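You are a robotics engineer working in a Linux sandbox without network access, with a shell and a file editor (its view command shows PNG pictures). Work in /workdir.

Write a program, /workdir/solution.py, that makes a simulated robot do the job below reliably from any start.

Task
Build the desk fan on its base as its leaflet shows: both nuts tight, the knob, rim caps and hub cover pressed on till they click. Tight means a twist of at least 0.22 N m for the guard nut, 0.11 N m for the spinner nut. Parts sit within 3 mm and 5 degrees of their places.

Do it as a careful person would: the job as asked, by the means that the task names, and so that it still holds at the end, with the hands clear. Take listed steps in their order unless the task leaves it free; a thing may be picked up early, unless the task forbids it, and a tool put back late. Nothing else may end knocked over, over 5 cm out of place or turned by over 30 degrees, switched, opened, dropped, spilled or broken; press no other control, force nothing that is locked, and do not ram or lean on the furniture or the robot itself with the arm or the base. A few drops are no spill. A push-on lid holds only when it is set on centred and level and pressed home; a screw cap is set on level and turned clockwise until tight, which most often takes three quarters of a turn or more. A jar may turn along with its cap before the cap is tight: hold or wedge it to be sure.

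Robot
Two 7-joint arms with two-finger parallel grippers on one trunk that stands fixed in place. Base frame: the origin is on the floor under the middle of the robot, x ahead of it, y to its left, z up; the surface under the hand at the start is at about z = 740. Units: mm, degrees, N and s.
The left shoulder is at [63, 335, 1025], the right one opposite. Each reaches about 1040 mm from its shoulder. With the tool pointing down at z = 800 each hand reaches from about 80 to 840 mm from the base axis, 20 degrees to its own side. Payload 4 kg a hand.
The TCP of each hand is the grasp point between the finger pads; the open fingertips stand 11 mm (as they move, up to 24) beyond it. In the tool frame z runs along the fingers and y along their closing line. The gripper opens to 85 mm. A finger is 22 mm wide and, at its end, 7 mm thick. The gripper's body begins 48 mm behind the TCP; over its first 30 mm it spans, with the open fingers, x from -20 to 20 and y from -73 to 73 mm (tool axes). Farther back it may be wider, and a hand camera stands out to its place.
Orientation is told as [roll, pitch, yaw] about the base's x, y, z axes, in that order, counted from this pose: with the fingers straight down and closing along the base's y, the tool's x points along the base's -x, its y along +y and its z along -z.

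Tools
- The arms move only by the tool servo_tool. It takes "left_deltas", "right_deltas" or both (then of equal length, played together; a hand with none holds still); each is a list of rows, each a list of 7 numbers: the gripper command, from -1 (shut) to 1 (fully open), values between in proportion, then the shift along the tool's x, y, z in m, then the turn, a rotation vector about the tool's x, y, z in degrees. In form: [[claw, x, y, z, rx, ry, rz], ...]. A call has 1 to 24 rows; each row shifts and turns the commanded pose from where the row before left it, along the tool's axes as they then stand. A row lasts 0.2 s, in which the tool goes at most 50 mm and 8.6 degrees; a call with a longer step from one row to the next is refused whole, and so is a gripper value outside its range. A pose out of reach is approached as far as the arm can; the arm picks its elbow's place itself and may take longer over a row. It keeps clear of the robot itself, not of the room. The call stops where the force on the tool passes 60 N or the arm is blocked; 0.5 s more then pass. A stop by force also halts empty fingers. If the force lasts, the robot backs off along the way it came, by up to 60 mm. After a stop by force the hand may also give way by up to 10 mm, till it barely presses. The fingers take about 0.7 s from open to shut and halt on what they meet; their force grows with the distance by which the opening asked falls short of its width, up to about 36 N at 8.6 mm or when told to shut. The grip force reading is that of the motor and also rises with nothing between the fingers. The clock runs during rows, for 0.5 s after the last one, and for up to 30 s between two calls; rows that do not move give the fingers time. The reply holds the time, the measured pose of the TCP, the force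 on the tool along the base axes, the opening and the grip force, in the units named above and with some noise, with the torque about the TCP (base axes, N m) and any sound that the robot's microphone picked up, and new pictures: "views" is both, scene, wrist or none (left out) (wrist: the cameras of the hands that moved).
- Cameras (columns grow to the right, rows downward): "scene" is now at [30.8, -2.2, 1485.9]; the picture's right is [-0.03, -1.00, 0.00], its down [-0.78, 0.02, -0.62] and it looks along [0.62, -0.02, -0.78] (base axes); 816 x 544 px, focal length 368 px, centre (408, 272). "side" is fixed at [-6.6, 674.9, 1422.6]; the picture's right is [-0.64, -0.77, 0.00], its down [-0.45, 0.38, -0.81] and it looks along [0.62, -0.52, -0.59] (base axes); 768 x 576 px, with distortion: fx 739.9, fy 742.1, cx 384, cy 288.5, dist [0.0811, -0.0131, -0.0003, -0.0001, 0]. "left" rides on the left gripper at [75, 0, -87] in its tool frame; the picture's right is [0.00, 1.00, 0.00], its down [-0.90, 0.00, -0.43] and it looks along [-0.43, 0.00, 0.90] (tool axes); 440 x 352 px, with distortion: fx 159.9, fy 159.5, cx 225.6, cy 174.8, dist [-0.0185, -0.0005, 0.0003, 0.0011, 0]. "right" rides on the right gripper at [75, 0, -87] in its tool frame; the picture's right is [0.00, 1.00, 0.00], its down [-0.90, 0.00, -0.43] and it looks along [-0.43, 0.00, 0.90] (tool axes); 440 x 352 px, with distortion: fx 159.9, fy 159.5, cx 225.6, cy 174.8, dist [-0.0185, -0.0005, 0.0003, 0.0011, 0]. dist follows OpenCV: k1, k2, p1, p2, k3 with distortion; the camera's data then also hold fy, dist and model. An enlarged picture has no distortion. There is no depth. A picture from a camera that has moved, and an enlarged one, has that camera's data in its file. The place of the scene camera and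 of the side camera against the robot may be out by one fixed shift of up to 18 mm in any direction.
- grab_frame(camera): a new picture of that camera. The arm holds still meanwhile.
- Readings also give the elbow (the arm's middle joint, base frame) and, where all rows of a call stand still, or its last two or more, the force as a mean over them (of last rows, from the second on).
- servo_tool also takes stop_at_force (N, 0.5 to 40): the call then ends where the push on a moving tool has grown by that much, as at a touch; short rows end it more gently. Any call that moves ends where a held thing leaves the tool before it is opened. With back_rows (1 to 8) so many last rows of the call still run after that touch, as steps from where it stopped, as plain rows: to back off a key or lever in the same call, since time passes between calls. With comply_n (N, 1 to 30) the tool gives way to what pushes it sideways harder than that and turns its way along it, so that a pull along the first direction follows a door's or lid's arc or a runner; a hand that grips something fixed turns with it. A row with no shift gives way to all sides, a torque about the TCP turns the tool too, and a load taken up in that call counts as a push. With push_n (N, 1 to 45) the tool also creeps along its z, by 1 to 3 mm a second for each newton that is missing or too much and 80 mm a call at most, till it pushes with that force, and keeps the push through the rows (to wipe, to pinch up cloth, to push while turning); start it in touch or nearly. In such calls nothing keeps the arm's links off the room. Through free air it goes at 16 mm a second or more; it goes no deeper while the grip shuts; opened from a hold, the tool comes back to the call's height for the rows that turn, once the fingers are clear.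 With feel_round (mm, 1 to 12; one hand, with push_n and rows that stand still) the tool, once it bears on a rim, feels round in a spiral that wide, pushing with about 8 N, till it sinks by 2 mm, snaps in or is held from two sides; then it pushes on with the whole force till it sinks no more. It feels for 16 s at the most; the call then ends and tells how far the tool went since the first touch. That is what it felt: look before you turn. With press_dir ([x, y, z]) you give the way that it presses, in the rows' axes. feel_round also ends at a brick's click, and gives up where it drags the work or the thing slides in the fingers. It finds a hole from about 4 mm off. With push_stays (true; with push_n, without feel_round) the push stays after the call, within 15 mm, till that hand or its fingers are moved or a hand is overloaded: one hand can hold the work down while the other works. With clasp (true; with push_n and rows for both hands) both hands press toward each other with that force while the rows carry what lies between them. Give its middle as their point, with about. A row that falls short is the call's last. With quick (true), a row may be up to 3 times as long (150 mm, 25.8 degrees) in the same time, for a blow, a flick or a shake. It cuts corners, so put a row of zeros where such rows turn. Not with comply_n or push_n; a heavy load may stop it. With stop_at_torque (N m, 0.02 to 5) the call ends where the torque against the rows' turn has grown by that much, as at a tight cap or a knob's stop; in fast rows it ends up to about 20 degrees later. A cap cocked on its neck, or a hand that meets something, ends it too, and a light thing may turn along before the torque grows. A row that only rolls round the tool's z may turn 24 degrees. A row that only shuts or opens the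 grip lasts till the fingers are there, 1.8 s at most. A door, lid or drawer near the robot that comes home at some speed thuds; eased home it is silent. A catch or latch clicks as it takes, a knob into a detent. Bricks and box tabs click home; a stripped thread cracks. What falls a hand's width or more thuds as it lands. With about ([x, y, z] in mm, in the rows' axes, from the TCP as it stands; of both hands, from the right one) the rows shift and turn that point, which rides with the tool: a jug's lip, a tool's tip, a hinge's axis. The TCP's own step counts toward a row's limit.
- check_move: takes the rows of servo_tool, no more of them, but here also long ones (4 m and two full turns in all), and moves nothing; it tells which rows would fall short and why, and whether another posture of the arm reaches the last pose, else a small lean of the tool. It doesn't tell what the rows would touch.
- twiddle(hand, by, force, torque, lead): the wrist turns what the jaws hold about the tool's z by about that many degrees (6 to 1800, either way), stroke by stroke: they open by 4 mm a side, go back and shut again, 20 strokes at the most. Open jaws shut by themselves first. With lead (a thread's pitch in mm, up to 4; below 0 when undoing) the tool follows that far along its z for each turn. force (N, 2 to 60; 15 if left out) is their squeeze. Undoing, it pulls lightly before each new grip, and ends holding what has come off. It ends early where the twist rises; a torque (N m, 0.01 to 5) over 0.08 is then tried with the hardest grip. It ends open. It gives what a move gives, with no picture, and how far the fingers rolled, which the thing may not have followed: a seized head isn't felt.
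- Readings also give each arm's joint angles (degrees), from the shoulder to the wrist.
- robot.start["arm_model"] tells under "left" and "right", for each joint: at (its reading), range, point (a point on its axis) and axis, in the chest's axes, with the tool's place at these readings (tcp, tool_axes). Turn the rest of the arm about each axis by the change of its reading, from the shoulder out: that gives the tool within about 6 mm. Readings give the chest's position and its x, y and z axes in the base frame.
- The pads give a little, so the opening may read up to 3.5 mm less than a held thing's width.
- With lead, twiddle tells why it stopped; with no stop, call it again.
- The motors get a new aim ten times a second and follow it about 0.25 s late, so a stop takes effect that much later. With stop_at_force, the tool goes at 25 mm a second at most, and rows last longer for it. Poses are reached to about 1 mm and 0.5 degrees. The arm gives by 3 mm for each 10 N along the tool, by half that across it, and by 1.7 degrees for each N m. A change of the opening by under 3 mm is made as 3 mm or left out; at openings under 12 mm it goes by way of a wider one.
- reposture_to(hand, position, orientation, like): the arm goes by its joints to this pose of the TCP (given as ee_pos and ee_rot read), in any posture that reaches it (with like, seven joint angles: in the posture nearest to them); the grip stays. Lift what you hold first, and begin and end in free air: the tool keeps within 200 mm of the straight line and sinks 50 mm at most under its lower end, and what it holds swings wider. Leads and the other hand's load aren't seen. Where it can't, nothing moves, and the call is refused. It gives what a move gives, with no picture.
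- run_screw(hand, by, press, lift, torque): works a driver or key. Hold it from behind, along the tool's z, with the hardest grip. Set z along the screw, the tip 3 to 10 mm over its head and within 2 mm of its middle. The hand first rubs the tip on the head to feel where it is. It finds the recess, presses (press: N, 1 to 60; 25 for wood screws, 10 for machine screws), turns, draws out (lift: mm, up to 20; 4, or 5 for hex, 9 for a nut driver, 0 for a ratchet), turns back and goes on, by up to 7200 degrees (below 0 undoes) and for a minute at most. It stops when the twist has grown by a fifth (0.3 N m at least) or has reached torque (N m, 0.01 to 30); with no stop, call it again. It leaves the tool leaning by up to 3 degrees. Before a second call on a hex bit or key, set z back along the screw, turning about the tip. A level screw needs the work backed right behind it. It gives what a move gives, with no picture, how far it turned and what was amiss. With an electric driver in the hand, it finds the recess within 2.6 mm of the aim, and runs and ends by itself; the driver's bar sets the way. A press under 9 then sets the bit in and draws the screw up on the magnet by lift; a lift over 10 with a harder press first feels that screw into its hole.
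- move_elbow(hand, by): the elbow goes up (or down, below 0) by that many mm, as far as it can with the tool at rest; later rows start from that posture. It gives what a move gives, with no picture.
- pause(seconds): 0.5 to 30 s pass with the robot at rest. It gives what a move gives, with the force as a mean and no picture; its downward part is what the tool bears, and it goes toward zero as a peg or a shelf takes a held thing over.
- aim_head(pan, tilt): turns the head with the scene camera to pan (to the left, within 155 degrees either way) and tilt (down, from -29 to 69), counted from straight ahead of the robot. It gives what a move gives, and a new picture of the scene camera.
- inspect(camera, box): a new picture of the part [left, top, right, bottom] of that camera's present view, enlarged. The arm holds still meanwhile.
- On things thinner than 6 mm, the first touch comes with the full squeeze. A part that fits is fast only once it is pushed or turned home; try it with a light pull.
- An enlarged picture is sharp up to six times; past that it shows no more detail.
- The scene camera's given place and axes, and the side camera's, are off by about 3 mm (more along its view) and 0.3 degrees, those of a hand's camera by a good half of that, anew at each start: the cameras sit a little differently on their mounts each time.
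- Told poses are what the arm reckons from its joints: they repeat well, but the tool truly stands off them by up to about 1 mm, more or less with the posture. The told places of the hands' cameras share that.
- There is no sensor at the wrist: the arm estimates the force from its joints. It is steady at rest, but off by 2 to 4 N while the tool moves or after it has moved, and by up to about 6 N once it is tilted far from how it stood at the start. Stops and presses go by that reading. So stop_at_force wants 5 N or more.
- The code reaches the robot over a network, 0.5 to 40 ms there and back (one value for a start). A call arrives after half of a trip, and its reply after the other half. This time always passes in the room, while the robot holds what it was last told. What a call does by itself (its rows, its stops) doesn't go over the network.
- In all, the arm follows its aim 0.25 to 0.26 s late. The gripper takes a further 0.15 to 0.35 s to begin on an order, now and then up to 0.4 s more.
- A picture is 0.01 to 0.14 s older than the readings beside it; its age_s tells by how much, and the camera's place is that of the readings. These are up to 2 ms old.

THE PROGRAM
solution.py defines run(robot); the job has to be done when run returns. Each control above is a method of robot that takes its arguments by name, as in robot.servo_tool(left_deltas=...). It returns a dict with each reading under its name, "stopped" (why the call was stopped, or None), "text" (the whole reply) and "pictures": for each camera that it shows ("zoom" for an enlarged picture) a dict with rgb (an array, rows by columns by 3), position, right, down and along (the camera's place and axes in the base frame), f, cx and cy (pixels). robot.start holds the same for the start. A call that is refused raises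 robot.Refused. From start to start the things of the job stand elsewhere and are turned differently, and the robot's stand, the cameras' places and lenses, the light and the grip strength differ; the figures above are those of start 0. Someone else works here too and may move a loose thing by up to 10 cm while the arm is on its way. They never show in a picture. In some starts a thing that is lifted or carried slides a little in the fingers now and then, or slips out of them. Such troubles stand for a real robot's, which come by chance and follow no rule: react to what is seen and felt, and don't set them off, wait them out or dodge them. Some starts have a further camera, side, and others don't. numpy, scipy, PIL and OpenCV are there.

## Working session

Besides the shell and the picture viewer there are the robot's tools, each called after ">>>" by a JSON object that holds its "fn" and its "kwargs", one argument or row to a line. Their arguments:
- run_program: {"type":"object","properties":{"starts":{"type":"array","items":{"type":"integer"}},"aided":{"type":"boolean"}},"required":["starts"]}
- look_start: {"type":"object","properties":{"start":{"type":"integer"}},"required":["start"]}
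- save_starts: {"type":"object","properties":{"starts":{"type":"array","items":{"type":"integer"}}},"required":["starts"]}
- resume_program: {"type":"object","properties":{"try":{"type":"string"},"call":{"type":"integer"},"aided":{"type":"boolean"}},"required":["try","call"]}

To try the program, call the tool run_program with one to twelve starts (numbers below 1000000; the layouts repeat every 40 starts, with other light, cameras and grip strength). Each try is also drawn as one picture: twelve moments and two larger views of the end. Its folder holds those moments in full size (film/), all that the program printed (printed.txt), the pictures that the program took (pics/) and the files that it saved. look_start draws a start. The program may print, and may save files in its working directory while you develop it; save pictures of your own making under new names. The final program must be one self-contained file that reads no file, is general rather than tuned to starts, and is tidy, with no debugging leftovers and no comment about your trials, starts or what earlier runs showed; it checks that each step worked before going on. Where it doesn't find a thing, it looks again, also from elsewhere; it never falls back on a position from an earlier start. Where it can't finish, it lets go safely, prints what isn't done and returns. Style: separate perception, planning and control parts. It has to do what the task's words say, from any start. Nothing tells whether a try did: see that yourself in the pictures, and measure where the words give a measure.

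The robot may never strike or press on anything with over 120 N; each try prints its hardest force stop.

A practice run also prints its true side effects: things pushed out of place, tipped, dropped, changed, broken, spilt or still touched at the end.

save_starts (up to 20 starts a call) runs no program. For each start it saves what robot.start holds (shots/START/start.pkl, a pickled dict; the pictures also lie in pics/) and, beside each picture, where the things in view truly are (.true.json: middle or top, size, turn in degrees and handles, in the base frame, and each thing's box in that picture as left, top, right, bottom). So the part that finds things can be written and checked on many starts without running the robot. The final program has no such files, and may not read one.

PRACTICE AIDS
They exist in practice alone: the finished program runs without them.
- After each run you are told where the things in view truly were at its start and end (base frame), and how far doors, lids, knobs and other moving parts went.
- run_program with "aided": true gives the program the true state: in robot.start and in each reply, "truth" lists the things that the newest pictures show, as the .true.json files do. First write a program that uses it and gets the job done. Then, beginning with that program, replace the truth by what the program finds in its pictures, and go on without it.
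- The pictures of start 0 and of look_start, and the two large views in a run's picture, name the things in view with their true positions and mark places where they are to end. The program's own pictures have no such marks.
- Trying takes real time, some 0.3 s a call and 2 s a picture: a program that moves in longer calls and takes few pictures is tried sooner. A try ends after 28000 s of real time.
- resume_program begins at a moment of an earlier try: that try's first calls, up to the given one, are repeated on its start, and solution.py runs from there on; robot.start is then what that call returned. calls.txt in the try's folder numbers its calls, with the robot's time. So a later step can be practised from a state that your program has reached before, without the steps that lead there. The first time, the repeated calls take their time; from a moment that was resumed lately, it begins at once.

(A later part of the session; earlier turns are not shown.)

>>> {"fn": "run_program", "kwargs": {
  "starts": [0,4,12,15,18,3,6,8,11,13,20,27],
  "aided": true
}}

```text
start 0: the program ran to its end; ended at 505 s after 333 calls; force stops 0; side effects: none; picture: runs/055_start0/film.png
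truly, at the start (base frame, mm): desk fan base middle [599.0, 59.0, 818.0], turned -82.0 degrees; pegged fan guard middle [623.0, 307.0, 770.0], turned -82.0 degrees; fan propeller middle [545.0, -171.0, 757.0], turned -91.0 degrees; domed fan guard middle [640.0, -323.0, 767.0], turned -91.0 degrees; guard nut middle [657.0, 453.0, 750.0], turned -82.0 degrees; spinner nut middle [587.0, 443.0, 751.0], turned -82.0 degrees; rim cap middle [480.0, 371.0, 751.0], turned -82.0 degrees; rim cap middle [487.0, 322.0, 751.0], turned -82.0 degrees; rim cap middle [495.0, 273.0, 751.0], turned -82.0 degrees; rim cap middle [502.0, 223.0, 751.0], turned -82.0 degrees; hub cover middle [711.0, -127.0, 752.0], turned -105.0 degrees; fan speed knob middle [474.0, 429.0, 752.0], turned 113.0 degrees; fan nuts tray middle [587.0, 342.0, 745.0], turned -82.0 degrees; fan blade tray middle [599.0, -250.0, 745.0], turned -91.0 degrees; teal t-shirt middle [864.0, 193.0, 788.0], its own corners (two of the hem, then the upper outer ends) [[770.0, 184.0, 749.0], [874.0, 212.0, 746.0], [783.0, 64.0, 756.0], [795.0, 252.0, 745.0]], the middle of its top edge [974.0, 160.0, 749.0], 12% lying open; laundry tub middle [872.0, 170.0, 782.0], turned -90.0 degrees
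truly, at the end (base frame, mm): desk fan base middle [479.0, 19.0, 818.0], turned -82.0 degrees; pegged fan guard middle [510.0, 23.0, 866.0], turned -82.0 degrees; fan propeller middle [503.0, 23.0, 876.0], turned 178.0 degrees; domed fan guard middle [642.0, -325.0, 767.0], turned -91.0 degrees; guard nut middle [510.0, 23.0, 857.0], turned -125.0 degrees; spinner nut middle [587.0, 443.0, 751.0], turned -82.0 degrees; rim cap middle [480.0, 371.0, 751.0], turned -82.0 degrees; rim cap middle [487.0, 322.0, 751.0], turned -82.0 degrees; rim cap middle [495.0, 273.0, 751.0], turned -82.0 degrees; rim cap middle [502.0, 223.0, 751.0], turned -82.0 degrees; hub cover middle [711.0, -127.0, 752.0], turned -105.0 degrees; fan speed knob middle [474.0, 429.0, 752.0], turned 113.0 degrees; stock card middle [90.0, -567.0, 851.0], turned -176.0 degrees; fan nuts tray middle [587.0, 342.0, 745.0], turned -82.0 degrees
drop 1 propeller: rel [-16.  53. 139.] tilt 15
drop 2 propeller: rel [-21.  53. 152.] tilt 14
drop 3 propeller: rel [  6.   0. 136.] tilt 0

start 4: the program ran to its end; ended at 814 s after 431 calls; force stops 0; side effects: dfan rear was dropped, not set down; picture: runs/055_start4/film.png
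truly, at the start (base frame, mm): desk fan base middle [633.0, 71.0, 818.0], turned -78.0 degrees; pegged fan guard middle [621.0, 281.0, 770.0], turned -90.0 degrees; fan propeller middle [533.0, -135.0, 757.0], turned -78.0 degrees; domed fan guard middle [635.0, -308.0, 767.0], turned -89.0 degrees; guard nut middle [675.0, 421.0, 750.0], turned -90.0 degrees; spinner nut middle [605.0, 421.0, 751.0], turned -90.0 degrees; rim cap middle [488.0, 365.0, 751.0], turned -90.0 degrees; rim cap middle [489.0, 315.0, 751.0], turned -90.0 degrees; rim cap middle [489.0, 265.0, 751.0], turned -90.0 degrees; rim cap middle [489.0, 215.0, 751.0], turned -90.0 degrees; hub cover middle [509.0, -356.0, 752.0], turned 177.0 degrees; fan speed knob middle [474.0, 527.0, 748.0], turned 132.0 degrees; fan blade tray middle [591.0, -236.0, 745.0], turned -89.0 degrees; fan nuts tray middle [591.0, 321.0, 745.0], turned -90.0 degrees; desk fan leaflet middle [863.0, -219.0, 873.0], turned -92.0 degrees
truly, at the end (base frame, mm): desk fan base middle [484.0, 19.0, 818.0], turned -78.0 degrees; pegged fan guard middle [515.0, 26.0, 866.0], turned 13.0 degrees; fan propeller middle [533.0, -135.0, 757.0], turned -78.0 degrees; domed fan guard middle [635.0, -308.0, 767.0], turned -89.0 degrees; guard nut middle [675.0, 421.0, 750.0], turned -90.0 degrees; spinner nut middle [605.0, 421.0, 751.0], turned -90.0 degrees; rim cap middle [488.0, 365.0, 751.0], turned -90.0 degrees; rim cap middle [489.0, 315.0, 751.0], turned -90.0 degrees; rim cap middle [489.0, 265.0, 751.0], turned -90.0 degrees; rim cap middle [480.0, 223.0, 751.0], turned -83.0 degrees; hub cover middle [509.0, -356.0, 752.0], turned 177.0 degrees; fan speed knob middle [474.0, 527.0, 748.0], turned 132.0 degrees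; stock card middle [90.0, -567.0, 851.0], turned -176.0 degrees; fan nuts tray middle [591.0, 321.0, 745.0], turned -90.0 degrees
drop 1 pegged guard: rel [-121.  -28.   41.] tilt 14
drop 2 pegged guard: rel [-121. -106.   35.] tilt 8
drop 3 pegged guard: rel [ -90. -128.   37.] tilt 1
drop 4 pegged guard: rel [  6.  -2. 128.] tilt 5

start 12: the program ran to its end; ended at 975 s after 430 calls; force stops 0; side effects: dfan rear is still touched; picture: runs/055_start12/film.png
truly, at the start (base frame, mm): desk fan base middle [574.0, 90.0, 818.0], turned -91.0 degrees; pegged fan guard middle [641.0, 285.0, 770.0], turned -90.0 degrees; fan propeller middle [554.0, -122.0, 757.0], turned -94.0 degrees; domed fan guard middle [643.0, -278.0, 767.0], turned -94.0 degrees; guard nut middle [696.0, 425.0, 750.0], turned -90.0 degrees; spinner nut middle [626.0, 425.0, 751.0], turned -90.0 degrees; rim cap middle [509.0, 370.0, 751.0], turned -90.0 degrees; rim cap middle [509.0, 320.0, 751.0], turned -90.0 degrees; rim cap middle [509.0, 270.0, 751.0], turned -90.0 degrees; rim cap middle [509.0, 220.0, 751.0], turned -90.0 degrees; hub cover middle [515.0, -322.0, 752.0], turned -82.0 degrees; fan speed knob middle [458.0, 494.0, 748.0], turned -136.0 degrees; fan nuts tray middle [611.0, 325.0, 745.0], turned -90.0 degrees; fan blade tray middle [604.0, -203.0, 745.0], turned -94.0 degrees
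truly, at the end (base frame, mm): desk fan base middle [455.0, 50.0, 818.0], turned -91.0 degrees; pegged fan guard middle [603.0, -241.0, 816.0], turned 8.0 degrees; fan propeller middle [551.0, -124.0, 757.0], turned -86.0 degrees; domed fan guard middle [652.0, -289.0, 767.0], turned -93.0 degrees; guard nut middle [696.0, 425.0, 750.0], turned -90.0 degrees; spinner nut middle [626.0, 425.0, 751.0], turned -90.0 degrees; rim cap middle [509.0, 370.0, 751.0], turned -90.0 degrees; rim cap middle [509.0, 320.0, 751.0], turned -90.0 degrees; rim cap middle [509.0, 270.0, 751.0], turned -90.0 degrees; rim cap middle [509.0, 220.0, 751.0], turned -90.0 degrees; hub cover middle [517.0, -322.0, 752.0], turned -81.0 degrees; fan speed knob middle [458.0, 494.0, 748.0], turned -136.0 degrees; fan blade tray middle [606.0, -203.0, 745.0], turned -94.0 degrees; desk fan leaflet middle [875.0, -270.0, 873.0], turned -91.0 degrees; fan nuts tray middle [611.0, 325.0, 745.0], turned -90.0 degrees
drop 1 pegged guard: rel [ 80. 145.  32.] tilt 5
FAILED: the right arm does not reach [ 621. -318.  823.]
Not done: pegged guard.
Trouble in taking the hands clear: the right arm does not reach [ 621. -318.  823.].
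Trouble in taking the hands clear: the right arm does not reach [ 621. -318.  823.].
Trouble in taking the hands clear: the right arm does not reach [ 621. -318.  823.].

start 15: the program ran to its end; ended at 230 s after 144 calls; force stops 0; side effects: none; picture: runs/055_start15/film.png
truly, at the start (base frame, mm): desk fan base middle [688.0, 20.0, 818.0], turned 95.0 degrees; pegged fan guard middle [660.0, 240.0, 770.0], turned -91.0 degrees; fan propeller middle [589.0, -214.0, 757.0], turned -86.0 degrees; domed fan guard middle [698.0, -356.0, 767.0], turned -86.0 degrees; guard nut middle [718.0, 379.0, 750.0], turned -91.0 degrees; spinner nut middle [648.0, 380.0, 751.0], turned -91.0 degrees; rim cap middle [530.0, 328.0, 751.0], turned -91.0 degrees; rim cap middle [529.0, 278.0, 751.0], turned -91.0 degrees; rim cap middle [527.0, 228.0, 751.0], turned -91.0 degrees; rim cap middle [526.0, 178.0, 751.0], turned -91.0 degrees; hub cover middle [715.0, -216.0, 752.0], turned -56.0 degrees; fan speed knob middle [518.0, 494.0, 748.0], turned 76.0 degrees; fan nuts tray middle [631.0, 281.0, 745.0], turned -91.0 degrees; fan blade tray middle [650.0, -288.0, 745.0], turned -86.0 degrees
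truly, at the end (base frame, mm): desk fan base middle [558.0, 8.0, 818.0], turned 95.0 degrees; pegged fan guard middle [526.0, 6.0, 866.0], turned -85.0 degrees; fan propeller middle [530.0, -2.0, 876.0], turned -69.0 degrees; domed fan guard middle [526.0, 6.0, 900.0], turned -85.0 degrees; guard nut middle [527.0, 5.0, 857.0], turned -130.0 degrees; spinner nut middle [648.0, 380.0, 751.0], turned -91.0 degrees; rim cap middle [530.0, 328.0, 751.0], turned -91.0 degrees; rim cap middle [529.0, 278.0, 751.0], turned -91.0 degrees; rim cap middle [527.0, 228.0, 751.0], turned -91.0 degrees; rim cap middle [526.0, 178.0, 751.0], turned -91.0 degrees; hub cover middle [715.0, -216.0, 752.0], turned -56.0 degrees; fan speed knob middle [518.0, 494.0, 748.0], turned 76.0 degrees; stock card middle [140.0, -617.0, 851.0], turned -176.0 degrees

start 18: the program ran to its end; ended at 322 s after 214 calls; force stops 0; side effects: none; picture: runs/055_start18/film.png
truly, at the start (base frame, mm): desk fan base middle [626.0, -69.0, 818.0], turned -84.0 degrees; pegged fan guard middle [691.0, 135.0, 770.0], turned -90.0 degrees; fan propeller middle [586.0, -323.0, 757.0], turned -89.0 degrees; domed fan guard middle [686.0, -471.0, 767.0], turned -89.0 degrees; guard nut middle [746.0, 275.0, 750.0], turned -90.0 degrees; spinner nut middle [676.0, 275.0, 751.0], turned -90.0 degrees; rim cap middle [559.0, 220.0, 751.0], turned -90.0 degrees; rim cap middle [559.0, 170.0, 751.0], turned -90.0 degrees; rim cap middle [559.0, 120.0, 751.0], turned -90.0 degrees; rim cap middle [559.0, 70.0, 751.0], turned -90.0 degrees; hub cover middle [527.0, -491.0, 752.0], turned 12.0 degrees; fan speed knob middle [526.0, 382.0, 748.0], turned 102.0 degrees; fan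 nuts tray middle [661.0, 175.0, 745.0], turned -90.0 degrees; fan blade tray middle [642.0, -399.0, 745.0], turned -89.0 degrees
truly, at the end (base frame, mm): desk fan base middle [456.0, -59.0, 818.0], turned -84.0 degrees; pegged fan guard middle [487.0, -55.0, 866.0], turned -84.0 degrees; fan propeller middle [494.0, -59.0, 876.0], turned -24.0 degrees; domed fan guard middle [487.0, -55.0, 900.0], turned -84.0 degrees; guard nut middle [486.0, -56.0, 857.0], turned -132.0 degrees; spinner nut middle [676.0, 275.0, 751.0], turned -90.0 degrees; rim cap middle [559.0, 220.0, 751.0], turned -90.0 degrees; rim cap middle [559.0, 170.0, 751.0], turned -90.0 degrees; rim cap middle [559.0, 120.0, 751.0], turned -90.0 degrees; rim cap middle [559.0, 70.0, 751.0], turned -90.0 degrees; hub cover middle [527.0, -491.0, 752.0], turned 12.0 degrees; fan speed knob middle [526.0, 382.0, 748.0], turned 102.0 degrees; stock card middle [140.0, -717.0, 851.0], turned -176.0 degrees; fan blade tray middle [642.0, -399.0, 745.0], turned -89.0 degrees
drop 1 domed guard: rel [ -2.   0. 160.] tilt 0

start 3: the program ran to its end; ended at 258 s after 158 calls; force stops 0; side effects: none; picture: runs/055_start3/film.png
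truly, at the start (base frame, mm): desk fan base middle [720.0, -22.0, 818.0], turned 101.0 degrees; pegged fan guard middle [741.0, 185.0, 770.0], turned -90.0 degrees; fan propeller middle [640.0, -247.0, 757.0], turned -89.0 degrees; domed fan guard middle [739.0, -395.0, 767.0], turned -89.0 degrees; guard nut middle [796.0, 325.0, 750.0], turned -90.0 degrees; spinner nut middle [726.0, 325.0, 751.0], turned -90.0 degrees; rim cap middle [609.0, 270.0, 751.0], turned -90.0 degrees; rim cap middle [609.0, 220.0, 751.0], turned -90.0 degrees; rim cap middle [609.0, 170.0, 751.0], turned -90.0 degrees; rim cap middle [609.0, 120.0, 751.0], turned -90.0 degrees; hub cover middle [583.0, -416.0, 752.0], turned 76.0 degrees; fan speed knob middle [637.0, 416.0, 748.0], turned -131.0 degrees
truly, at the end (base frame, mm): desk fan base middle [542.0, -12.0, 818.0], turned 101.0 degrees; pegged fan guard middle [511.0, -18.0, 866.0], turned -170.0 degrees; fan propeller middle [515.0, -25.0, 876.0], turned -58.0 degrees; domed fan guard middle [739.0, -395.0, 767.0], turned -89.0 degrees; guard nut middle [511.0, -18.0, 857.0], turned -115.0 degrees; spinner nut middle [726.0, 325.0, 751.0], turned -90.0 degrees; rim cap middle [609.0, 270.0, 751.0], turned -90.0 degrees; rim cap middle [609.0, 220.0, 751.0], turned -90.0 degrees; rim cap middle [609.0, 170.0, 751.0], turned -90.0 degrees; rim cap middle [609.0, 120.0, 751.0], turned -90.0 degrees; hub cover middle [583.0, -416.0, 752.0], turned 76.0 degrees; fan speed knob middle [637.0, 416.0, 748.0], turned -131.0 degrees; stock card middle [190.0, -667.0, 851.0], turned -176.0 degrees

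start 6: the program ran to its end; ended at 130 s after 81 calls; force stops 0; side effects: none; picture: runs/055_start6/film.png
truly, at the start (base frame, mm): desk fan base middle [691.0, 31.0, 818.0], turned 82.0 degrees; pegged fan guard middle [691.0, 235.0, 770.0], turned -90.0 degrees; fan propeller middle [612.0, -182.0, 757.0], turned -90.0 degrees; domed fan guard middle [709.0, -332.0, 767.0], turned -90.0 degrees; guard nut middle [746.0, 375.0, 750.0], turned -90.0 degrees; spinner nut middle [676.0, 375.0, 751.0], turned -90.0 degrees; rim cap middle [559.0, 320.0, 751.0], turned -90.0 degrees; rim cap middle [559.0, 270.0, 751.0], turned -90.0 degrees; rim cap middle [559.0, 220.0, 751.0], turned -90.0 degrees; rim cap middle [559.0, 170.0, 751.0], turned -90.0 degrees; hub cover middle [576.0, -366.0, 752.0], turned -118.0 degrees; fan speed knob middle [572.0, 466.0, 748.0], turned -60.0 degrees; fan nuts tray middle [661.0, 275.0, 745.0], turned -90.0 degrees; fan blade tray middle [666.0, -260.0, 745.0], turned -90.0 degrees
truly, at the end (base frame, mm): desk fan base middle [558.0, -1.0, 818.0], turned 82.0 degrees; pegged fan guard middle [527.0, 4.0, 866.0], turned -98.0 degrees; fan propeller middle [612.0, -182.0, 757.0], turned -90.0 degrees; domed fan guard middle [709.0, -332.0, 767.0], turned -90.0 degrees; guard nut middle [746.0, 375.0, 750.0], turned -90.0 degrees; spinner nut middle [676.0, 375.0, 751.0], turned -90.0 degrees; rim cap middle [559.0, 320.0, 751.0], turned -90.0 degrees; rim cap middle [559.0, 270.0, 751.0], turned -90.0 degrees; rim cap middle [559.0, 220.0, 751.0], turned -90.0 degrees; rim cap middle [559.0, 170.0, 751.0], turned -90.0 degrees; hub cover middle [576.0, -366.0, 752.0], turned -118.0 degrees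; fan speed knob middle [572.0, 466.0, 748.0], turned -60.0 degrees; stock card middle [140.0, -617.0, 851.0], turned -176.0 degrees

start 8: the program ran to its end; ended at 296 s after 156 calls; force stops 0; side effects: none; picture: runs/055_start8/film.png
truly, at the start (base frame, mm): desk fan base middle [531.0, 65.0, 818.0], turned -98.0 degrees; pegged fan guard middle [630.0, 274.0, 770.0], turned -88.0 degrees; fan propeller middle [357.0, -138.0, 753.0], turned -150.0 degrees; domed fan guard middle [630.0, -141.0, 767.0], turned -174.0 degrees; guard nut middle [679.0, 416.0, 750.0], turned -88.0 degrees; spinner nut middle [609.0, 413.0, 751.0], turned -88.0 degrees; rim cap middle [495.0, 354.0, 751.0], turned -88.0 degrees; rim cap middle [497.0, 304.0, 751.0], turned -88.0 degrees; rim cap middle [499.0, 254.0, 751.0], turned -88.0 degrees; rim cap middle [501.0, 204.0, 751.0], turned -88.0 degrees; hub cover middle [493.0, -350.0, 752.0], turned 165.0 degrees; fan speed knob middle [468.0, 437.0, 752.0], turned 53.0 degrees; fan nuts tray middle [598.0, 313.0, 745.0], turned -88.0 degrees; fan blade tray middle [611.0, -205.0, 745.0], turned -90.0 degrees
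truly, at the end (base frame, mm): desk fan base middle [473.0, 42.0, 818.0], turned -98.0 degrees; pegged fan guard middle [504.0, 37.0, 866.0], turned 171.0 degrees; fan propeller middle [357.0, -138.0, 753.0], turned -150.0 degrees; domed fan guard middle [630.0, -141.0, 767.0], turned -174.0 degrees; guard nut middle [679.0, 416.0, 750.0], turned -88.0 degrees; spinner nut middle [609.0, 413.0, 751.0], turned -88.0 degrees; rim cap middle [495.0, 354.0, 751.0], turned -88.0 degrees; rim cap middle [497.0, 304.0, 751.0], turned -88.0 degrees; rim cap middle [499.0, 254.0, 751.0], turned -88.0 degrees; rim cap middle [501.0, 204.0, 751.0], turned -88.0 degrees; hub cover middle [493.0, -350.0, 752.0], turned 165.0 degrees; fan speed knob middle [468.0, 437.0, 752.0], turned 53.0 degrees; stock card middle [90.0, -567.0, 851.0], turned -176.0 degrees; fan nuts tray middle [598.0, 313.0, 745.0], turned -88.0 degrees
drop 1 pegged guard: rel [ -4. -26. 134.] tilt 31

start 11: the program ran to its end; ended at 132 s after 81 calls; force stops 0; side effects: none; picture: runs/055_start11/film.png
truly, at the start (base frame, mm): desk fan base middle [544.0, 84.0, 818.0], turned 84.0 degrees; pegged fan guard middle [610.0, 291.0, 770.0], turned -88.0 degrees; fan propeller middle [553.0, -154.0, 757.0], turned -89.0 degrees; domed fan guard middle [653.0, -301.0, 767.0], turned -89.0 degrees; guard nut middle [661.0, 433.0, 750.0], turned -88.0 degrees; spinner nut middle [591.0, 431.0, 751.0], turned -88.0 degrees; rim cap middle [476.0, 372.0, 751.0], turned -88.0 degrees; rim cap middle [477.0, 322.0, 751.0], turned -88.0 degrees; rim cap middle [479.0, 272.0, 751.0], turned -88.0 degrees; rim cap middle [480.0, 222.0, 751.0], turned -88.0 degrees; hub cover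 middle [510.0, -343.0, 752.0], turned -122.0 degrees; fan speed knob middle [524.0, 452.0, 752.0], turned 29.0 degrees; fan nuts tray middle [579.0, 330.0, 745.0], turned -88.0 degrees; fan blade tray middle [609.0, -230.0, 745.0], turned -89.0 degrees
truly, at the end (base frame, mm): desk fan base middle [514.0, 55.0, 818.0], turned 84.0 degrees; pegged fan guard middle [484.0, 58.0, 866.0], turned -96.0 degrees; fan propeller middle [553.0, -154.0, 757.0], turned -89.0 degrees; domed fan guard middle [653.0, -301.0, 767.0], turned -89.0 degrees; guard nut middle [661.0, 433.0, 750.0], turned -88.0 degrees; spinner nut middle [591.0, 431.0, 751.0], turned -88.0 degrees; rim cap middle [476.0, 372.0, 751.0], turned -88.0 degrees; rim cap middle [477.0, 322.0, 751.0], turned -88.0 degrees; rim cap middle [479.0, 272.0, 751.0], turned -88.0 degrees; rim cap middle [480.0, 222.0, 751.0], turned -88.0 degrees; hub cover middle [510.0, -343.0, 752.0], turned -122.0 degrees; fan speed knob middle [524.0, 452.0, 752.0], turned 29.0 degrees; stock card middle [90.0, -567.0, 851.0], turned -176.0 degrees; fan nuts tray middle [579.0, 330.0, 745.0], turned -88.0 degrees

start 13: the program ran to its end; ended at 153 s after 98 calls; force stops 0; side effects: none; picture: runs/055_start13/film.png
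truly, at the start (base frame, mm): desk fan base middle [707.0, 16.0, 818.0], turned 80.0 degrees; pegged fan guard middle [718.0, 239.0, 770.0], turned -93.0 degrees; fan propeller middle [644.0, -196.0, 757.0], turned -92.0 degrees; domed fan guard middle [737.0, -348.0, 767.0], turned -92.0 degrees; guard nut middle [780.0, 376.0, 750.0], turned -93.0 degrees; spinner nut middle [710.0, 379.0, 751.0], turned -93.0 degrees; rim cap middle [591.0, 330.0, 751.0], turned -93.0 degrees; rim cap middle [588.0, 280.0, 751.0], turned -93.0 degrees; rim cap middle [586.0, 230.0, 751.0], turned -93.0 degrees; rim cap middle [583.0, 180.0, 751.0], turned -93.0 degrees; hub cover middle [786.0, -207.0, 752.0], turned -47.0 degrees; fan speed knob middle [641.0, 388.0, 752.0], turned -93.0 degrees; fan nuts tray middle [690.0, 280.0, 745.0], turned -93.0 degrees
truly, at the end (base frame, mm): desk fan base middle [556.0, -4.0, 818.0], turned 80.0 degrees; pegged fan guard middle [525.0, 1.0, 866.0], turned -100.0 degrees; fan propeller middle [644.0, -196.0, 757.0], turned -92.0 degrees; domed fan guard middle [737.0, -348.0, 767.0], turned -92.0 degrees; guard nut middle [780.0, 376.0, 750.0], turned -93.0 degrees; spinner nut middle [710.0, 379.0, 751.0], turned -93.0 degrees; rim cap middle [591.0, 330.0, 751.0], turned -93.0 degrees; rim cap middle [588.0, 280.0, 751.0], turned -93.0 degrees; rim cap middle [586.0, 230.0, 751.0], turned -93.0 degrees; rim cap middle [583.0, 180.0, 751.0], turned -93.0 degrees; hub cover middle [786.0, -207.0, 752.0], turned -47.0 degrees; fan speed knob middle [641.0, 388.0, 752.0], turned -93.0 degrees; stock card middle [190.0, -617.0, 851.0], turned -176.0 degrees
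drop 1 pegged guard: rel [  1.   0. 126.] tilt 0

start 20: the program ran to its end; ended at 249 s after 161 calls; force stops 0; side effects: none; picture: runs/055_start20/film.png
truly, at the start (base frame, mm): desk fan base middle [660.0, -67.0, 818.0], turned 86.0 degrees; pegged fan guard middle [668.0, 140.0, 770.0], turned -87.0 degrees; fan propeller middle [489.0, -353.0, 755.0], turned 158.0 degrees; domed fan guard middle [674.0, -453.0, 767.0], turned -168.0 degrees; guard nut middle [715.0, 283.0, 750.0], turned -87.0 degrees; spinner nut middle [645.0, 279.0, 751.0], turned -87.0 degrees; rim cap middle [531.0, 218.0, 751.0], turned -87.0 degrees; rim cap middle [534.0, 168.0, 751.0], turned -87.0 degrees; rim cap middle [537.0, 118.0, 751.0], turned -87.0 degrees; rim cap middle [539.0, 68.0, 751.0], turned -87.0 degrees; hub cover middle [677.0, -306.0, 752.0], turned -171.0 degrees; fan speed knob middle [533.0, 403.0, 748.0], turned -164.0 degrees; fan nuts tray middle [636.0, 178.0, 745.0], turned -87.0 degrees
truly, at the end (base frame, mm): desk fan base middle [521.0, -57.0, 818.0], turned 85.0 degrees; pegged fan guard middle [490.0, -54.0, 866.0], turned -94.0 degrees; fan propeller middle [482.0, -57.0, 876.0], turned -159.0 degrees; domed fan guard middle [489.0, -54.0, 900.0], turned -94.0 degrees; guard nut middle [490.0, -54.0, 857.0], turned -135.0 degrees; spinner nut middle [645.0, 279.0, 751.0], turned -87.0 degrees; rim cap middle [531.0, 218.0, 751.0], turned -87.0 degrees; rim cap middle [534.0, 168.0, 751.0], turned -87.0 degrees; rim cap middle [537.0, 118.0, 751.0], turned -87.0 degrees; rim cap middle [539.0, 68.0, 751.0], turned -87.0 degrees; hub cover middle [677.0, -306.0, 752.0], turned -171.0 degrees; fan speed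 knob middle [533.0, 403.0, 748.0], turned -164.0 degrees; stock card middle [140.0, -717.0, 851.0], turned -176.0 degrees; fan blade tray middle [658.0, -397.0, 745.0], turned -94.0 degrees

start 27: the program ran to its end; ended at 367 s after 210 calls; force stops 0; side effects: none; picture: runs/055_start27/film.png
truly, at the start (base frame, mm): desk fan base middle [685.0, -79.0, 818.0], turned -98.0 degrees; pegged fan guard middle [711.0, 131.0, 770.0], turned -88.0 degrees; fan propeller middle [658.0, -295.0, 757.0], turned -92.0 degrees; domed fan guard middle [751.0, -447.0, 767.0], turned -92.0 degrees; guard nut middle [762.0, 272.0, 750.0], turned -88.0 degrees; spinner nut middle [692.0, 270.0, 751.0], turned -88.0 degrees; rim cap middle [577.0, 212.0, 751.0], turned -88.0 degrees; rim cap middle [578.0, 162.0, 751.0], turned -88.0 degrees; rim cap middle [579.0, 112.0, 751.0], turned -88.0 degrees; rim cap middle [581.0, 62.0, 751.0], turned -88.0 degrees; hub cover middle [591.0, -424.0, 752.0], turned -41.0 degrees; fan speed knob middle [633.0, 376.0, 748.0], turned 63.0 degrees; fan nuts tray middle [680.0, 170.0, 745.0], turned -88.0 degrees; fan blade tray middle [711.0, -374.0, 745.0], turned -92.0 degrees
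truly, at the end (base frame, mm): desk fan base middle [466.0, -37.0, 818.0], turned -98.0 degrees; pegged fan guard middle [497.0, -41.0, 866.0], turned -98.0 degrees; fan propeller middle [658.0, -295.0, 757.0], turned -92.0 degrees; domed fan guard middle [751.0, -447.0, 767.0], turned -92.0 degrees; guard nut middle [762.0, 272.0, 750.0], turned -88.0 degrees; spinner nut middle [692.0, 270.0, 751.0], turned -88.0 degrees; rim cap middle [577.0, 212.0, 751.0], turned -88.0 degrees; rim cap middle [578.0, 162.0, 751.0], turned -88.0 degrees; rim cap middle [579.0, 112.0, 751.0], turned -88.0 degrees; rim cap middle [581.0, 62.0, 751.0], turned -88.0 degrees; hub cover middle [591.0, -424.0, 752.0], turned -41.0 degrees; fan speed knob middle [633.0, 376.0, 748.0], turned 63.0 degrees; stock card middle [190.0, -717.0, 851.0], turned -176.0 degrees
drop 1 pegged guard: rel [ 40. 194.  26.] tilt 0
drop 2 pegged guard: rel [  99. -113.   41.] tilt 15
drop 3 pegged guard: rel [  78. -391.   26.] tilt 0
drop 4 pegged guard: rel [ -0.  -1. 126.] tilt 0
```

```bash
cd /workdir && for s in 12; do echo == $s; sed -n '/DROPPED/,$p' runs/055_start$s/trace.txt | grep -v "STATE\|move repeated\|right_elbow\|free_hands\|locate_base\|survey" | cut -c1-220 | head -70; done
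```

```text
== 12
[ 115.3 #73] DROPPED pegged guard at [487. 129. 985.]
[ 115.3 #73]    MOVE FAILED left [486.5 128.8 985. ] [0.9 0.1 0.4] [  9.  27. -24.  85.  12.  70. -35.] w 0.0
[ 115.3 #73] >>> Trouble the left arm was stopped: emulated
[ 120.4 #78] >>> drop 1 pegged guard: rel [ 80. 145.  32.] tilt 5
[ 121.5 #81]    loose []
[ 121.5 #81]    true  [('pegged fa', [405.0, -95.0, 772.0], 5)]
[ 126.7 #85]    o018_locate_seated_pegged_guard [486.1  49.9 860.2] yaw 179.1 tilt 0.0 s 0.00 moved [ 0.  0. 20.] err [ 81.1 144.9 123.2] TRUETILT 5 yaw 15.1 cpu 8.1
[ 126.7 #85] search 
[ 136.5 #88]    o019_locate_loose_pegged_guard [406.9 -95.4 746. ] yaw -15.5 tilt 4.7 s 0.97 moved [2.9 0.6 6. ] err [ 1.9 -0.4  9. ] TRUETILT 5 yaw 0.5 cpu 6.4
[ 136.5 #88]    look_for ('pegged guard', array([406.9, -95.4, 746. ]))
[ 146.9 #90] take right pegged guard 
[ 149.4 #92]    o020_locate_loose_pegged_guard [406.4 -96.8 745.8] yaw -15.5 tilt 4.7 s 0.97 moved [-0.5 -1.5 -0.2] err [ 1.4 -1.8  8.8] TRUETILT 5 yaw 0.5 cpu 6.9
[ 159.4 #94]    o021_locate_loose_pegged_guard [406.7 -96.6 746.3] yaw -15.5 tilt 4.6 s 0.97 moved [0.3 0.3 0.4] err [ 1.7 -1.6  9.3] TRUETILT 5 yaw 0.5 cpu 6.1
[ 169.8 #96]    lowered right touch False at [ 0.2 -0.1  0. ] F [-1.8 -0.5  0.2] foot 
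[ 170.9 #97]    gripped [ 384.  -172.8  790.4] [ -0.2   0.  164.3] w 4.8 wrist -40 grasp [  1.2 -79.4  44.4]
[ 172.6 #98] set_down right
[ 182.6 #102]    servo_tool right touch  | p [ 624.1 -255.2  823.2] F [-1.8 -0.8  0. ] w 4.8
[ 183.8 #103]    servo_tool right touch  | p [ 624.6 -255.2  823.1] F [-1.4 -1.1  1.5] w 4.8
[ 183.8 #103]    lowered right touch True at [ 0.7  0.5 40.7] F [-1.4 -1.1  1.5] foot [ 600.6 -179.5   38.7]
[ 186.2 #105]    set down as pegged guard [ 600. -180.  744.] [   0.    -4.5 -164. ] [ 8. 47. -0. 68.  1. 69.  8.]
[ 186.2 #105] take right pegged guard 
[ 187.5 #107]    o022_locate_loose_pegged_guard [ 607.6 -187.3  769.3] yaw 16.6 tilt 13.6 s 0.89 moved [ 7.6 -7.3 25.3] err [-0.4 -8.3 22.3] TRUETILT 14 yaw -0.4 cpu 5.9
[ 199.3 #110]    o023_locate_loose_pegged_guard [ 608.4 -187.1  769.3] yaw 16.6 tilt 13.3 s 0.89 moved [0.8 0.2 0.1] err [ 0.4 -8.1 22.3] TRUETILT 14 yaw -0.4 cpu 6.1
[ 209.4 #112]    lowered right touch False at [-0.1  0.6 -0.6] F [-1.4 -0.9  0.8] foot 
[ 210.7 #113]    gripped [ 531.8 -204.4  818. ] [ -0.2  -0.1 106.4] w 4.8 wrist -76 grasp [  5.1 -78.2  48.9]
[ 212.4 #114] set_down right
[ 221.1 #118]    servo_tool right touch  | p [ 525.6 -224.1  821.8] F [-1.8 -0.8 -0.2] w 4.8
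[ 222.5 #119]    servo_tool right touch  | p [ 525.8 -224.   817.4] F [-2.1  0.   0.8] w 4.8
[ 222.5 #119]    lowered right touch True at [ 0.4  0.1 30.6] F [-2.1  0.   0.8] foot [ 600.8 -199.8   29.2]
[ 225.1 #121]    set down as pegged guard [ 600. -200.  744.] [ -0.1 -13.1 103.4] [ 13.  36.  14.  96. -26.  55. -62.]
[ 225.1 #121] take right pegged guard 
[ 229.7 #124]    o024_locate_loose_pegged_guard [ 600.6 -204.7  771.9] yaw 12.3 tilt 13.0 s 0.91 moved [ 0.6 -4.7 27.9] err [ 1.6 -6.7 22.9] TRUETILT 13 yaw 1.3 cpu 6.3
[ 241.9 #127]    o025_locate_loose_pegged_guard [ 600.9 -204.7  772.5] yaw 12.2 tilt 13.2 s 0.91 moved [0.2 0.  0.6] err [ 1.9 -6.7 23.5] TRUETILT 13 yaw 1.2 cpu 5.6
[ 252.0 #129]    lowered right touch False at [-0.  -0.1  0.1] F [-1.7  0.  -0.4] foot 
[ 253.1 #130]    gripped [ 521.2 -217.4  813.5] [  0.4  -0.1 -77.6] w 4.8 wrist 74 grasp [-4.6 80.2 41.6]
[ 254.8 #131] set_down right
[ 268.4 #136]    servo_tool right touch  | p [ 579.8 -140.5  788.8] F [-2.6 -0.2  4.5] w 8.4
[ 268.4 #136]    lowered right touch True at [2.3 2.4 9.2] F [-2.6 -0.2  4.5] foot [ 603.1 -218.1    8.5]
[ 272.4 #139]    set down as pegged guard [ 600. -220.  744.] [   0.9   13.2 -166.4] [ 21.  38.   0.  96.   5.  32. -12.]
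[ 272.4 #139] take right pegged guard 
[ 275.4 #142]    o026_locate_loose_pegged_guard [ 596.5 -222.8  773.8] yaw -83.4 tilt 17.0 s 0.90 moved [-3.5 -2.8 29.8] err [ 3.5 -7.8 32.8] TRUETILT 17 yaw -2.4 cpu 6.9
[ 287.9 #145]    o027_locate_loose_pegged_guard [ 596.8 -222.5  774.1] yaw -83.4 tilt 17.0 s 0.94 moved [0.3 0.3 0.2] err [ 3.8 -7.5 33.1] TRUETILT 17 yaw -2.4 cpu 6.5
[ 299.3 #147]    lowered right touch False at [ 0.6  0.1 -0.6] F [-2.2 -0.4  0.3] foot 
[ 300.5 #148]    gripped [ 516.2 -229.2  809.2] [  1.   -0.2 -83.3] w 5.6 wrist 69 grasp [-2.6 80.2 36.5]
[ 302.2 #149] set_down right
[ 315.5 #154]    servo_tool right touch  | p [ 578.7 -139.9  789.2] F [-4.   0.2  4.1] w 8.4
[ 315.5 #154]    lowered right touch True at [ 1.8  3.  15.2] F [-4.   0.2  4.1] foot [ 602.6 -217.1   13.9]
[ 319.7 #157]    set down as pegged guard [ 600. -220.  744.] [   0.5   15.6 -167.6] [ 22.  37.  -0.  99.   6.  28. -14.]
[ 319.7 #157] take right pegged guard 
[ 322.9 #160]    o028_locate_loose_pegged_guard [ 591.7 -220.7  772.5] yaw -171.6 tilt 18.2 s 0.86 moved [-8.3 -0.7 28.5] err [ 4.7 -6.7 36.5] TRUETILT 18 yaw 3.4 cpu 6.5
[ 335.1 #163]    o029_locate_loose_pegged_guard [ 592.3 -220.1  772.9] yaw -171.7 tilt 18.4 s 0.93 moved [0.6 0.6 0.5] err [ 5.3 -6.1 36.9] TRUETILT 18 yaw 3.3 cpu 6.4
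[ 346.8 #165]    lowered right touch False at [-0.2 -0.4  0.3] F [-0.1 -1.5  1.7] foot 
[ 347.9 #166]    gripped [ 510.1 -227.4  802.5] [  0.7   0.  -81.9] w 6.4 wrist 69 grasp [-4.4 82.  30.6]
[ 349.6 #167] set_down right
[ 363.0 #172]    servo_tool right touch  | p [ 578.1 -139.6  790.1] F [-1.9  0.5  3.8] w 8.0
[ 364.4 #173]    servo_tool right touch  | p [ 579.6 -138.6  790.2] F [-2.5  1.1  5.1] w 8.0
[ 364.4 #173]    lowered right touch True at [ 3.3  2.8 21.5] F [-2.5  1.1  5.1] foot [ 603.6 -217.5   20.6]
[ 368.7 #176]    set down as pegged guard [ 600. -220.  744.] [   0.5   14.5 -165.5] [ 20.  38.  -2.  98.   6.  30. -12.]
[ 368.7 #176] take right pegged guard 
[ 371.7 #179]    o030_locate_loose_pegged_guard [ 597.3 -218.3  774. ] yaw 98.7 tilt 14.0 s 0.90 moved [-2.7  1.7 30. ] err [ 2.3 -6.3 26. ] TRUETILT 14 yaw -1.3 cpu 7.7
[ 385.1 #182]    o031_locate_loose_pegged_guard [ 597.8 -218.4  773.9] yaw 98.6 tilt 14.1 s 0.93 moved [ 0.6 -0.1 -0.1] err [ 2.8 -6.4 25.9] TRUETILT 14 yaw -1.4 cpu 6.8
[ 396.6 #184]    lowered right touch False at [-0.6 -0.7  0.5] F [ 0.2  0.  -0.3] foot 
[ 397.9 #185]    gripped [ 517.5 -226.9  813.3] [  0.5  -0.2 -81.5] w 5.2 wrist 70 grasp [-3.3 80.3 40.1]
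[ 399.6 #186] set_down right
[ 412.1 #190]    servo_tool right touch  | p [ 580.6 -140.4  792.6] F [-2.7  0.2  4.1] w 7.2
[ 412.1 #190]    lowered right touch True at [ 2.8  2.2 14.8] F [-2.7  0.2  4.1] foot [ 604.5 -218.5   15.1]
[ 415.9 #193]    set down as pegged guard [ 600. -220.  744.] [   1.5   14.3 -167.4] [ 22.  38.  -0.  97.   8.  32. -16.]
[ 415.9 #193] >>> Trouble the pegged guard does not stand level
[ 424.4 #200]    loose []
[ 424.4 #200]    true  [('pegged fa', [592.0, -216.0, 796.0], 17)]
```

```bash
cd /workdir && for s in 4; do echo == $s; sed -n '/DROPPED/,$p' runs/055_start$s/trace.txt | grep -v "STATE\|move repeated\|right_elbow\|free_hands\|locate_base\|survey\|touch  |\|loose \[\|true  \[" | cut -c1-190 | head -120; done
```

```text
== 4
[ 108.5 #67] DROPPED pegged guard at [546. 126. 984.]
[ 108.5 #67]    MOVE FAILED left [495.4 -29.9 984.8] [ 50.8 155.4  -0.7] [ 10.  34. -22.  73.  13.  75. -40.] w 0.0
[ 108.5 #67] >>> Trouble the left arm was stopped: emulated
[ 113.5 #72] >>> drop 1 pegged guard: rel [-121.  -28.   41.] tilt 14
[ 139.1 #90]    o016_locate_seated_pegged_guard [513.6  23.5 860.2] yaw -167.5 tilt 0.0 s 0.00 moved [ 0.  0. 20.] err [-112.4  -53.5  132.2] TRUETILT 14 yaw -30.5 cpu 8.0
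[ 139.1 #90] search 
[ 148.3 #92]    look_for None
[ 152.2 #94]    look_for None
[ 159.3 #97]    look_for None
[ 164.4 #99]    look_for None
[ 166.8 #101]    look_for None
[ 169.4 #103]    look_for None
[ 171.8 #105]    look_for None
[ 177.1 #108]    look_for None
[ 180.3 #111]    look_for None
[ 182.8 #113]    look_for None
[ 185.0 #115]    look_for None
[ 185.0 #115] >>> Trouble no pegged guard is in sight
[ 194.6 #125]    o020_locate_seated_pegged_guard [513.6  24.  860.2] yaw -167.4 tilt 0.0 s 0.00 moved [ 0.  0. 20.] err [-112.4  -53.   132.2] TRUETILT 14 yaw -30.4 cpu 8.0
[ 194.6 #125] search 
[ 203.7 #127]    look_for None
[ 207.5 #129]    look_for None
[ 214.7 #132]    look_for None
[ 219.8 #134]    look_for None
[ 222.0 #136]    look_for None
[ 224.4 #138]    look_for None
[ 226.7 #140]    look_for None
[ 232.0 #143]    look_for None
[ 234.3 #145]    look_for None
[ 236.9 #147]    look_for None
[ 239.1 #149]    look_for None
[ 239.1 #149] >>> Trouble no pegged guard is in sight
[ 248.2 #159]    o024_locate_seated_pegged_guard [513.6  23.9 860.2] yaw -167.5 tilt 0.0 s 0.00 moved [ 0.  0. 20.] err [-112.4  -53.1  132.2] TRUETILT 14 yaw -30.5 cpu 7.3
[ 248.2 #159] search 
[ 256.7 #161]    look_for None
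[ 260.5 #163]    look_for None
[ 267.7 #166]    look_for None
[ 272.7 #168]    look_for None
[ 275.1 #170]    look_for None
[ 277.7 #172]    look_for None
[ 280.0 #174]    look_for None
[ 285.2 #177]    look_for None
[ 287.6 #179]    look_for None
[ 290.1 #182]    o025_locate_loose_pegged_guard [621.6  79.3 756.1] yaw -46.9 tilt 15.3 s 0.62 moved [  9.6 -18.7  16.1] err [-4.4  2.3 28.1] TRUETILT 14 yaw 0.1 cpu 5.4
[ 290.1 #182]    look_for ('pegged guard', array([621.6,  79.3, 756.1]))
[ 297.9 #183] take left pegged guard 
[ 300.4 #185]    o026_locate_loose_pegged_guard [620.5  74.5 756.6] yaw -47.5 tilt 14.4 s 0.99 moved [-1.1 -4.9  0.5] err [-5.5 -2.5 28.6] TRUETILT 14 yaw -0.5 cpu 6.4
[ 309.7 #187]    o027_locate_loose_pegged_guard [620.3  75.1 756.5] yaw -47.6 tilt 14.7 s 0.98 moved [-0.2  0.6 -0.1] err [-5.7 -1.9 28.5] TRUETILT 14 yaw -0.6 cpu 5.7
[ 319.3 #189]    lowered left touch False at [-0.2  0.1 -0.3] F [ 0.2  0.2 -1.7] foot 
[ 320.4 #190]    gripped [571.9 134.5 810.9] [   0.2    0.1 -137.5] w 4.8 wrist 76 grasp [-4.5 76.3 54.7]
[ 322.1 #191] set_down left
[ 333.4 #195]    lowered left touch False at [0.5 0.1 0.3] F [ 0.8 -1.1 -1.5] foot [580.4 320.1  -1.7]
[ 336.0 #197]    set down as pegged guard [580. 320. 744.] [  0.   13.  176.7] [-26.  38. -25. 102.  25.  32.  -9.]
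[ 336.0 #197] take left pegged guard 
[ 339.2 #200]    o028_locate_loose_pegged_guard [576.2 319.  744. ] yaw -94.3 tilt 0.0 s 0.99 moved [-3.8 -1.   0. ] err [ 0.2 -1.   0. ] yaw -0.3 cpu 0.6
[ 343.1 #202]    o029_locate_loose_pegged_guard [576.5 319.  744. ] yaw -94.4 tilt 0.0 s 0.98 moved [ 0.3 -0.   0. ] err [ 0.5 -1.   0. ] yaw -0.4 cpu 0.6
[ 348.0 #204]    lowered left touch False at [-0.4  0.3 -0.6] F [-0.3  0.6 -1.6] foot 
[ 349.3 #205]    gripped [570.8 240.2 789.3] [  0.1  -0.1 175.5] w 4.3 wrist 26 grasp [ -0.4 -79.1  45.1]
[ 351.0 #206] put_on left pegged guard
[ 356.7 #208]    servo_tool left None thud | p [556.8  81.  984.8] F [ 0.   1.  -1.9] w 0.0
[ 356.7 #208] DROPPED pegged guard at [557.  81. 985.]
[ 356.7 #208]    MOVE FAILED left [555.1  63.3 985.1] [ 1.7 17.7 -0.3] [  5.  44. -46.  65.  30.  82.  24.] w 0.0
[ 356.7 #208] >>> Trouble the left arm was stopped: emulated
[ 362.4 #213] >>> drop 2 pegged guard: rel [-121. -106.   35.] tilt 8
[ 388.7 #231]    o033_locate_seated_pegged_guard [513.6  23.8 860.2] yaw -167.6 tilt 0.0 s 0.00 moved [ 0.  0. 20.] err [ -95.4 -130.2  127.2] TRUETILT 8 yaw -30.6 cpu 8.9
[ 388.7 #231] take left pegged guard 
[ 399.9 #233]    o034_locate_loose_pegged_guard [609.2 157.  749.8] yaw 42.9 tilt 8.2 s 0.98 moved [-0.8  3.   9.8] err [ 0.2  3.  16.8] TRUETILT 8 yaw -0.1 cpu 6.6
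[ 411.6 #236]    o035_locate_loose_pegged_guard [609.6 157.  749.5] yaw 42.9 tilt 8.0 s 0.95 moved [ 0.4  0.1 -0.3] err [ 0.6  3.  16.5] TRUETILT 8 yaw -0.1 cpu 6.3
[ 421.9 #238]    lowered left touch False at [-0.1 -0.1  0.4] F [-1.5  1.1  0.1] foot 
[ 423.2 #239]    gripped [555.1 211.2 803.4] [  -0.1    0.  -137. ] w 4.8 wrist 59 grasp [ 2.9 76.9 53.8]
[ 424.6 #240]    servo_tool left stopped in row 6 (left hand): the held thing left the tool; the commanded pose is now the   | p [555.4 210.8 863.7] F [-1.9  1.   0.4] w 0.0
[ 424.6 #240]    MOVE FAILED left [555.3 211.3 863.3] [ 0.1 -0.5  0.4] [ 12.  38.  -3.  89.   2.  54. -58.] w 0.0
[ 424.6 #240] >>> Trouble the left arm was stopped: stopped in row 6 (left hand): the held thing left the tool; the commanded pose is now the measured one
[ 437.9 #251]    o039_locate_seated_pegged_guard [513.4  23.7 860.2] yaw -167.4 tilt 0.0 s 0.00 moved [ 0.  0. 20.] err [ -89.6 -131.3  127.2] TRUETILT 8 yaw -26.4 cpu 9.2
[ 437.9 #251] take left pegged guard 
[ 449.4 #253]    o040_locate_loose_pegged_guard [603.7 157.6 749.7] yaw 38.7 tilt 8.3 s 0.98 moved [-0.3  3.6  9.7] err [ 0.7  2.6 16.7] TRUETILT 8 yaw -0.3 cpu 7.9
[ 464.7 #256]    o041_locate_loose_pegged_guard [603.9 157.8 749.6] yaw 38.8 tilt 8.2 s 0.96 moved [ 0.2  0.3 -0.1] err [ 0.9  2.8 16.6] TRUETILT 8 yaw -0.2 cpu 7.1
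[ 475.7 #258]    lowered left touch False at [-0.3  0.8  0.1] F [-1.7  0.6 -1. ] foot 
[ 477.0 #259]    gripped [665.2 205.3 801.9] [  0.2   0.1 -51.2] w 4.8 wrist 131 grasp [  1.3 -77.7  52. ]
[ 478.7 #260] set_down left
[ 492.2 #264]    lowered left touch False at [-0.3  0.1  0.1] F [-2.2 -0.3  0.5] foot [579.8 320.1  -1.9]
[ 494.8 #266]    set down as pegged guard [580. 320. 744.] [  0.   -6.  177.6] [  3.  46. -11.  78.   8.  62. -13.]
[ 494.8 #266] take left pegged guard 
[ 496.4 #268]    o042_locate_loose_pegged_guard [582.7 321.4 744. ] yaw -93.6 tilt 0.0 s 0.99 moved [2.7 1.4 0. ] err [ 0.7 -0.6  0. ] yaw 0.4 cpu 0.7
[ 500.3 #270]    o043_locate_loose_pegged_guard [582.9 321.5 744. ] yaw -93.7 tilt 0.0 s 0.98 moved [0.2 0.1 0. ] err [ 0.9 -0.5  0. ] yaw 0.3 cpu 0.6
[ 505.2 #272]    lowered left touch False at [ 0.6 -0.   0.3] F [-0.2  1.  -1.3] foot 
[ 506.5 #273]    gripped [578.4 242.3 789.8] [  0.3   0.1 176.2] w 4.3 wrist 13 grasp [ -0.8 -79.6  45.4]
[ 508.2 #274] put_on left pegged guard
[ 512.5 #278]    o045_locate_held_pegged_guard [631.7  80.7 938.8] yaw -167.8 tilt 0.2 s 0.91 moved [-0.3 -1.  -0. ] err [ 0.7 -1.3  1.8] yaw 0.2 cpu 0.2
[ 512.5 #278]       free [-0.   0.1  0.2] tilt 0.6 s 0.91
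[ 523.5 #283]    lowered left touch False at [-0.4 -0.3  4.5] F [-3.5  2.   8.4] foot [513.7  23.6 102.6]
[ 540.2 #284]    FELT ROUND left foot [511.1  23.8  99.4] [-2.2  0.6  5.1] ['the left tool went since the first touch: [-4.3, 5.4, -4.5]']
[ 541.0 #285]    lowered left touch False at [0. 0. 0.] F [-2.2  0.6  5.2] foot [511.2  23.8  99.5]
[ 547.6 #290]    o047_locate_seated_pegged_guard [513.   22.3 843.7] yaw -177.2 tilt 6.5 s 0.93 moved [-2.2 -2.7  3.5] err [ 3.   0.3 12.7] TRUETILT 6 yaw -0.2 cpu 0.2
[ 547.6 #290] >>> Trouble the pegged guard is not on its seat
[ 559.4 #300]    o051_locate_seated_pegged_guard [513.   22.3 843.4] yaw -177.3 tilt 6.2 s 0.92 moved [-1.8 -2.6  3.2] err [ 3.   0.3 12.4] TRUETILT 6 yaw -0.3 cpu 0.2
[ 559.4 #300] take left pegged guard 
[ 561.6 #302]    o052_locate_loose_pegged_guard [512.7  22.2 843.4] yaw -177.2 tilt 6.0 s 0.90 moved [-0.3 -0.1 -0. ] err [ 2.7  0.2 12.4] TRUETILT 6 yaw -0.2 cpu 6.9
[ 570.0 #304]    o053_locate_loose_pegged_guard [512.8  22.2 843.5] yaw -177.2 tilt 5.9 s 0.87 moved [ 0.2 -0.   0.2] err [ 2.8  0.2 12.5] TRUETILT 6 yaw -0.2 cpu 6.4
[ 580.5 #306]    lowered left touch False at [ 0.3  0.2 -0.6] F [-1.9  0.  -1.1] foot 
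[ 581.7 #307]    gripped [507.2  99.4 893.5] [  -0.2    0.1 -177. ] w 4.8 wrist 39 grasp [ 1.5 77.6 49.7]
[ 583.4 #308] set_down left
[ 593.2 #312]    lowered left touch False at [-0.1 -0.4  2. ] F [-1.5  1.9  3.5] foot [579.5 319.5   0.1]
[ 596.3 #314]    set down as pegged guard [580. 320. 744.] [  0.   -5.  178.4] [-13.  46. -11.  80.  10.  60.   1.]
[ 596.3 #314] take left pegged guard 
[ 599.6 #317]    o054_locate_loose_pegged_guard [581.9 318.7 744. ] yaw -179.7 tilt 0.0 s 0.99 moved [ 1.9 -1.3  0. ] err [ 0.9 -0.3  0. ] yaw 0.3 cpu 0.7
[ 605.1 #320]    o055_locate_loose_pegged_guard [581.9 318.2 744. ] yaw -179.6 tilt 0.0 s 0.97 moved [ 0.  -0.5  0. ] err [ 0.9 -0.8  0. ] yaw 0.4 cpu 0.6
[ 610.0 #322]    lowered left touch False at [ 0.  -0.1  0.2] F [-1.7  0.   0.3] foot 
[ 611.4 #323]    gripped [581.3 397.5 789.6] [  -0.1    0.  -179.8] w 4.8 wrist 0 grasp [ 0.3 79.4 45.4]
[ 613.1 #324] put_on left pegged guard
[ 617.6 #326] DROPPED pegged guard at [538. 184. 985.]
[ 617.6 #326]    MOVE FAILED left [495. -29. 985.] [ 43.1 213.2   0. ] [  9.  29. -13.  80.   7.  72. -29.] w 0.0
[ 617.6 #326] >>> Trouble the left arm was stopped: emulated
[ 622.5 #331] >>> drop 3 pegged guard: rel [ -90. -128.   37.] tilt 1
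[ 628.7 #338]    o059_locate_seated_pegged_guard [514.7  24.9 860.2] yaw -168.0 tilt 0.0 s 0.00 moved [ 0.  0. 20.] err [ -61.3 -144.1  110.2] TRUETILT 1 yaw -16.0 cpu 7.9
[ 628.7 #338] take left pegged guard 
[ 638.8 #340]    o060_locate_loose_pegged_guard [576.1 168.2 751.5] yaw 28.3 tilt 0.7 s 0.99 moved [-3.9  0.2 11.5] err [ 0.1 -0.8  1.5] TRUETILT 1 yaw 0.3 cpu 6.4
[ 650.7 #343]    o061_locate_loose_pegged_guard [576.5 167.8 751.8] yaw 28.3 tilt 1.1 s 0.99 moved [ 0.4 -0.4  0.3] err [ 0.5 -1.2  1.8] TRUETILT 1 yaw 0.3 cpu 6.1
[ 661.1 #345]    lowered left touch False at [ 0.4  0.3 -0.4] F [-1.  -1.8 -1.8] foot 
[ 662.4 #346]    gripped [507.  130.3 797. ] [  0.1   0.3 118. ] w 4.8 wrist -18 grasp [ -0.8 -79.1  45. ]
```

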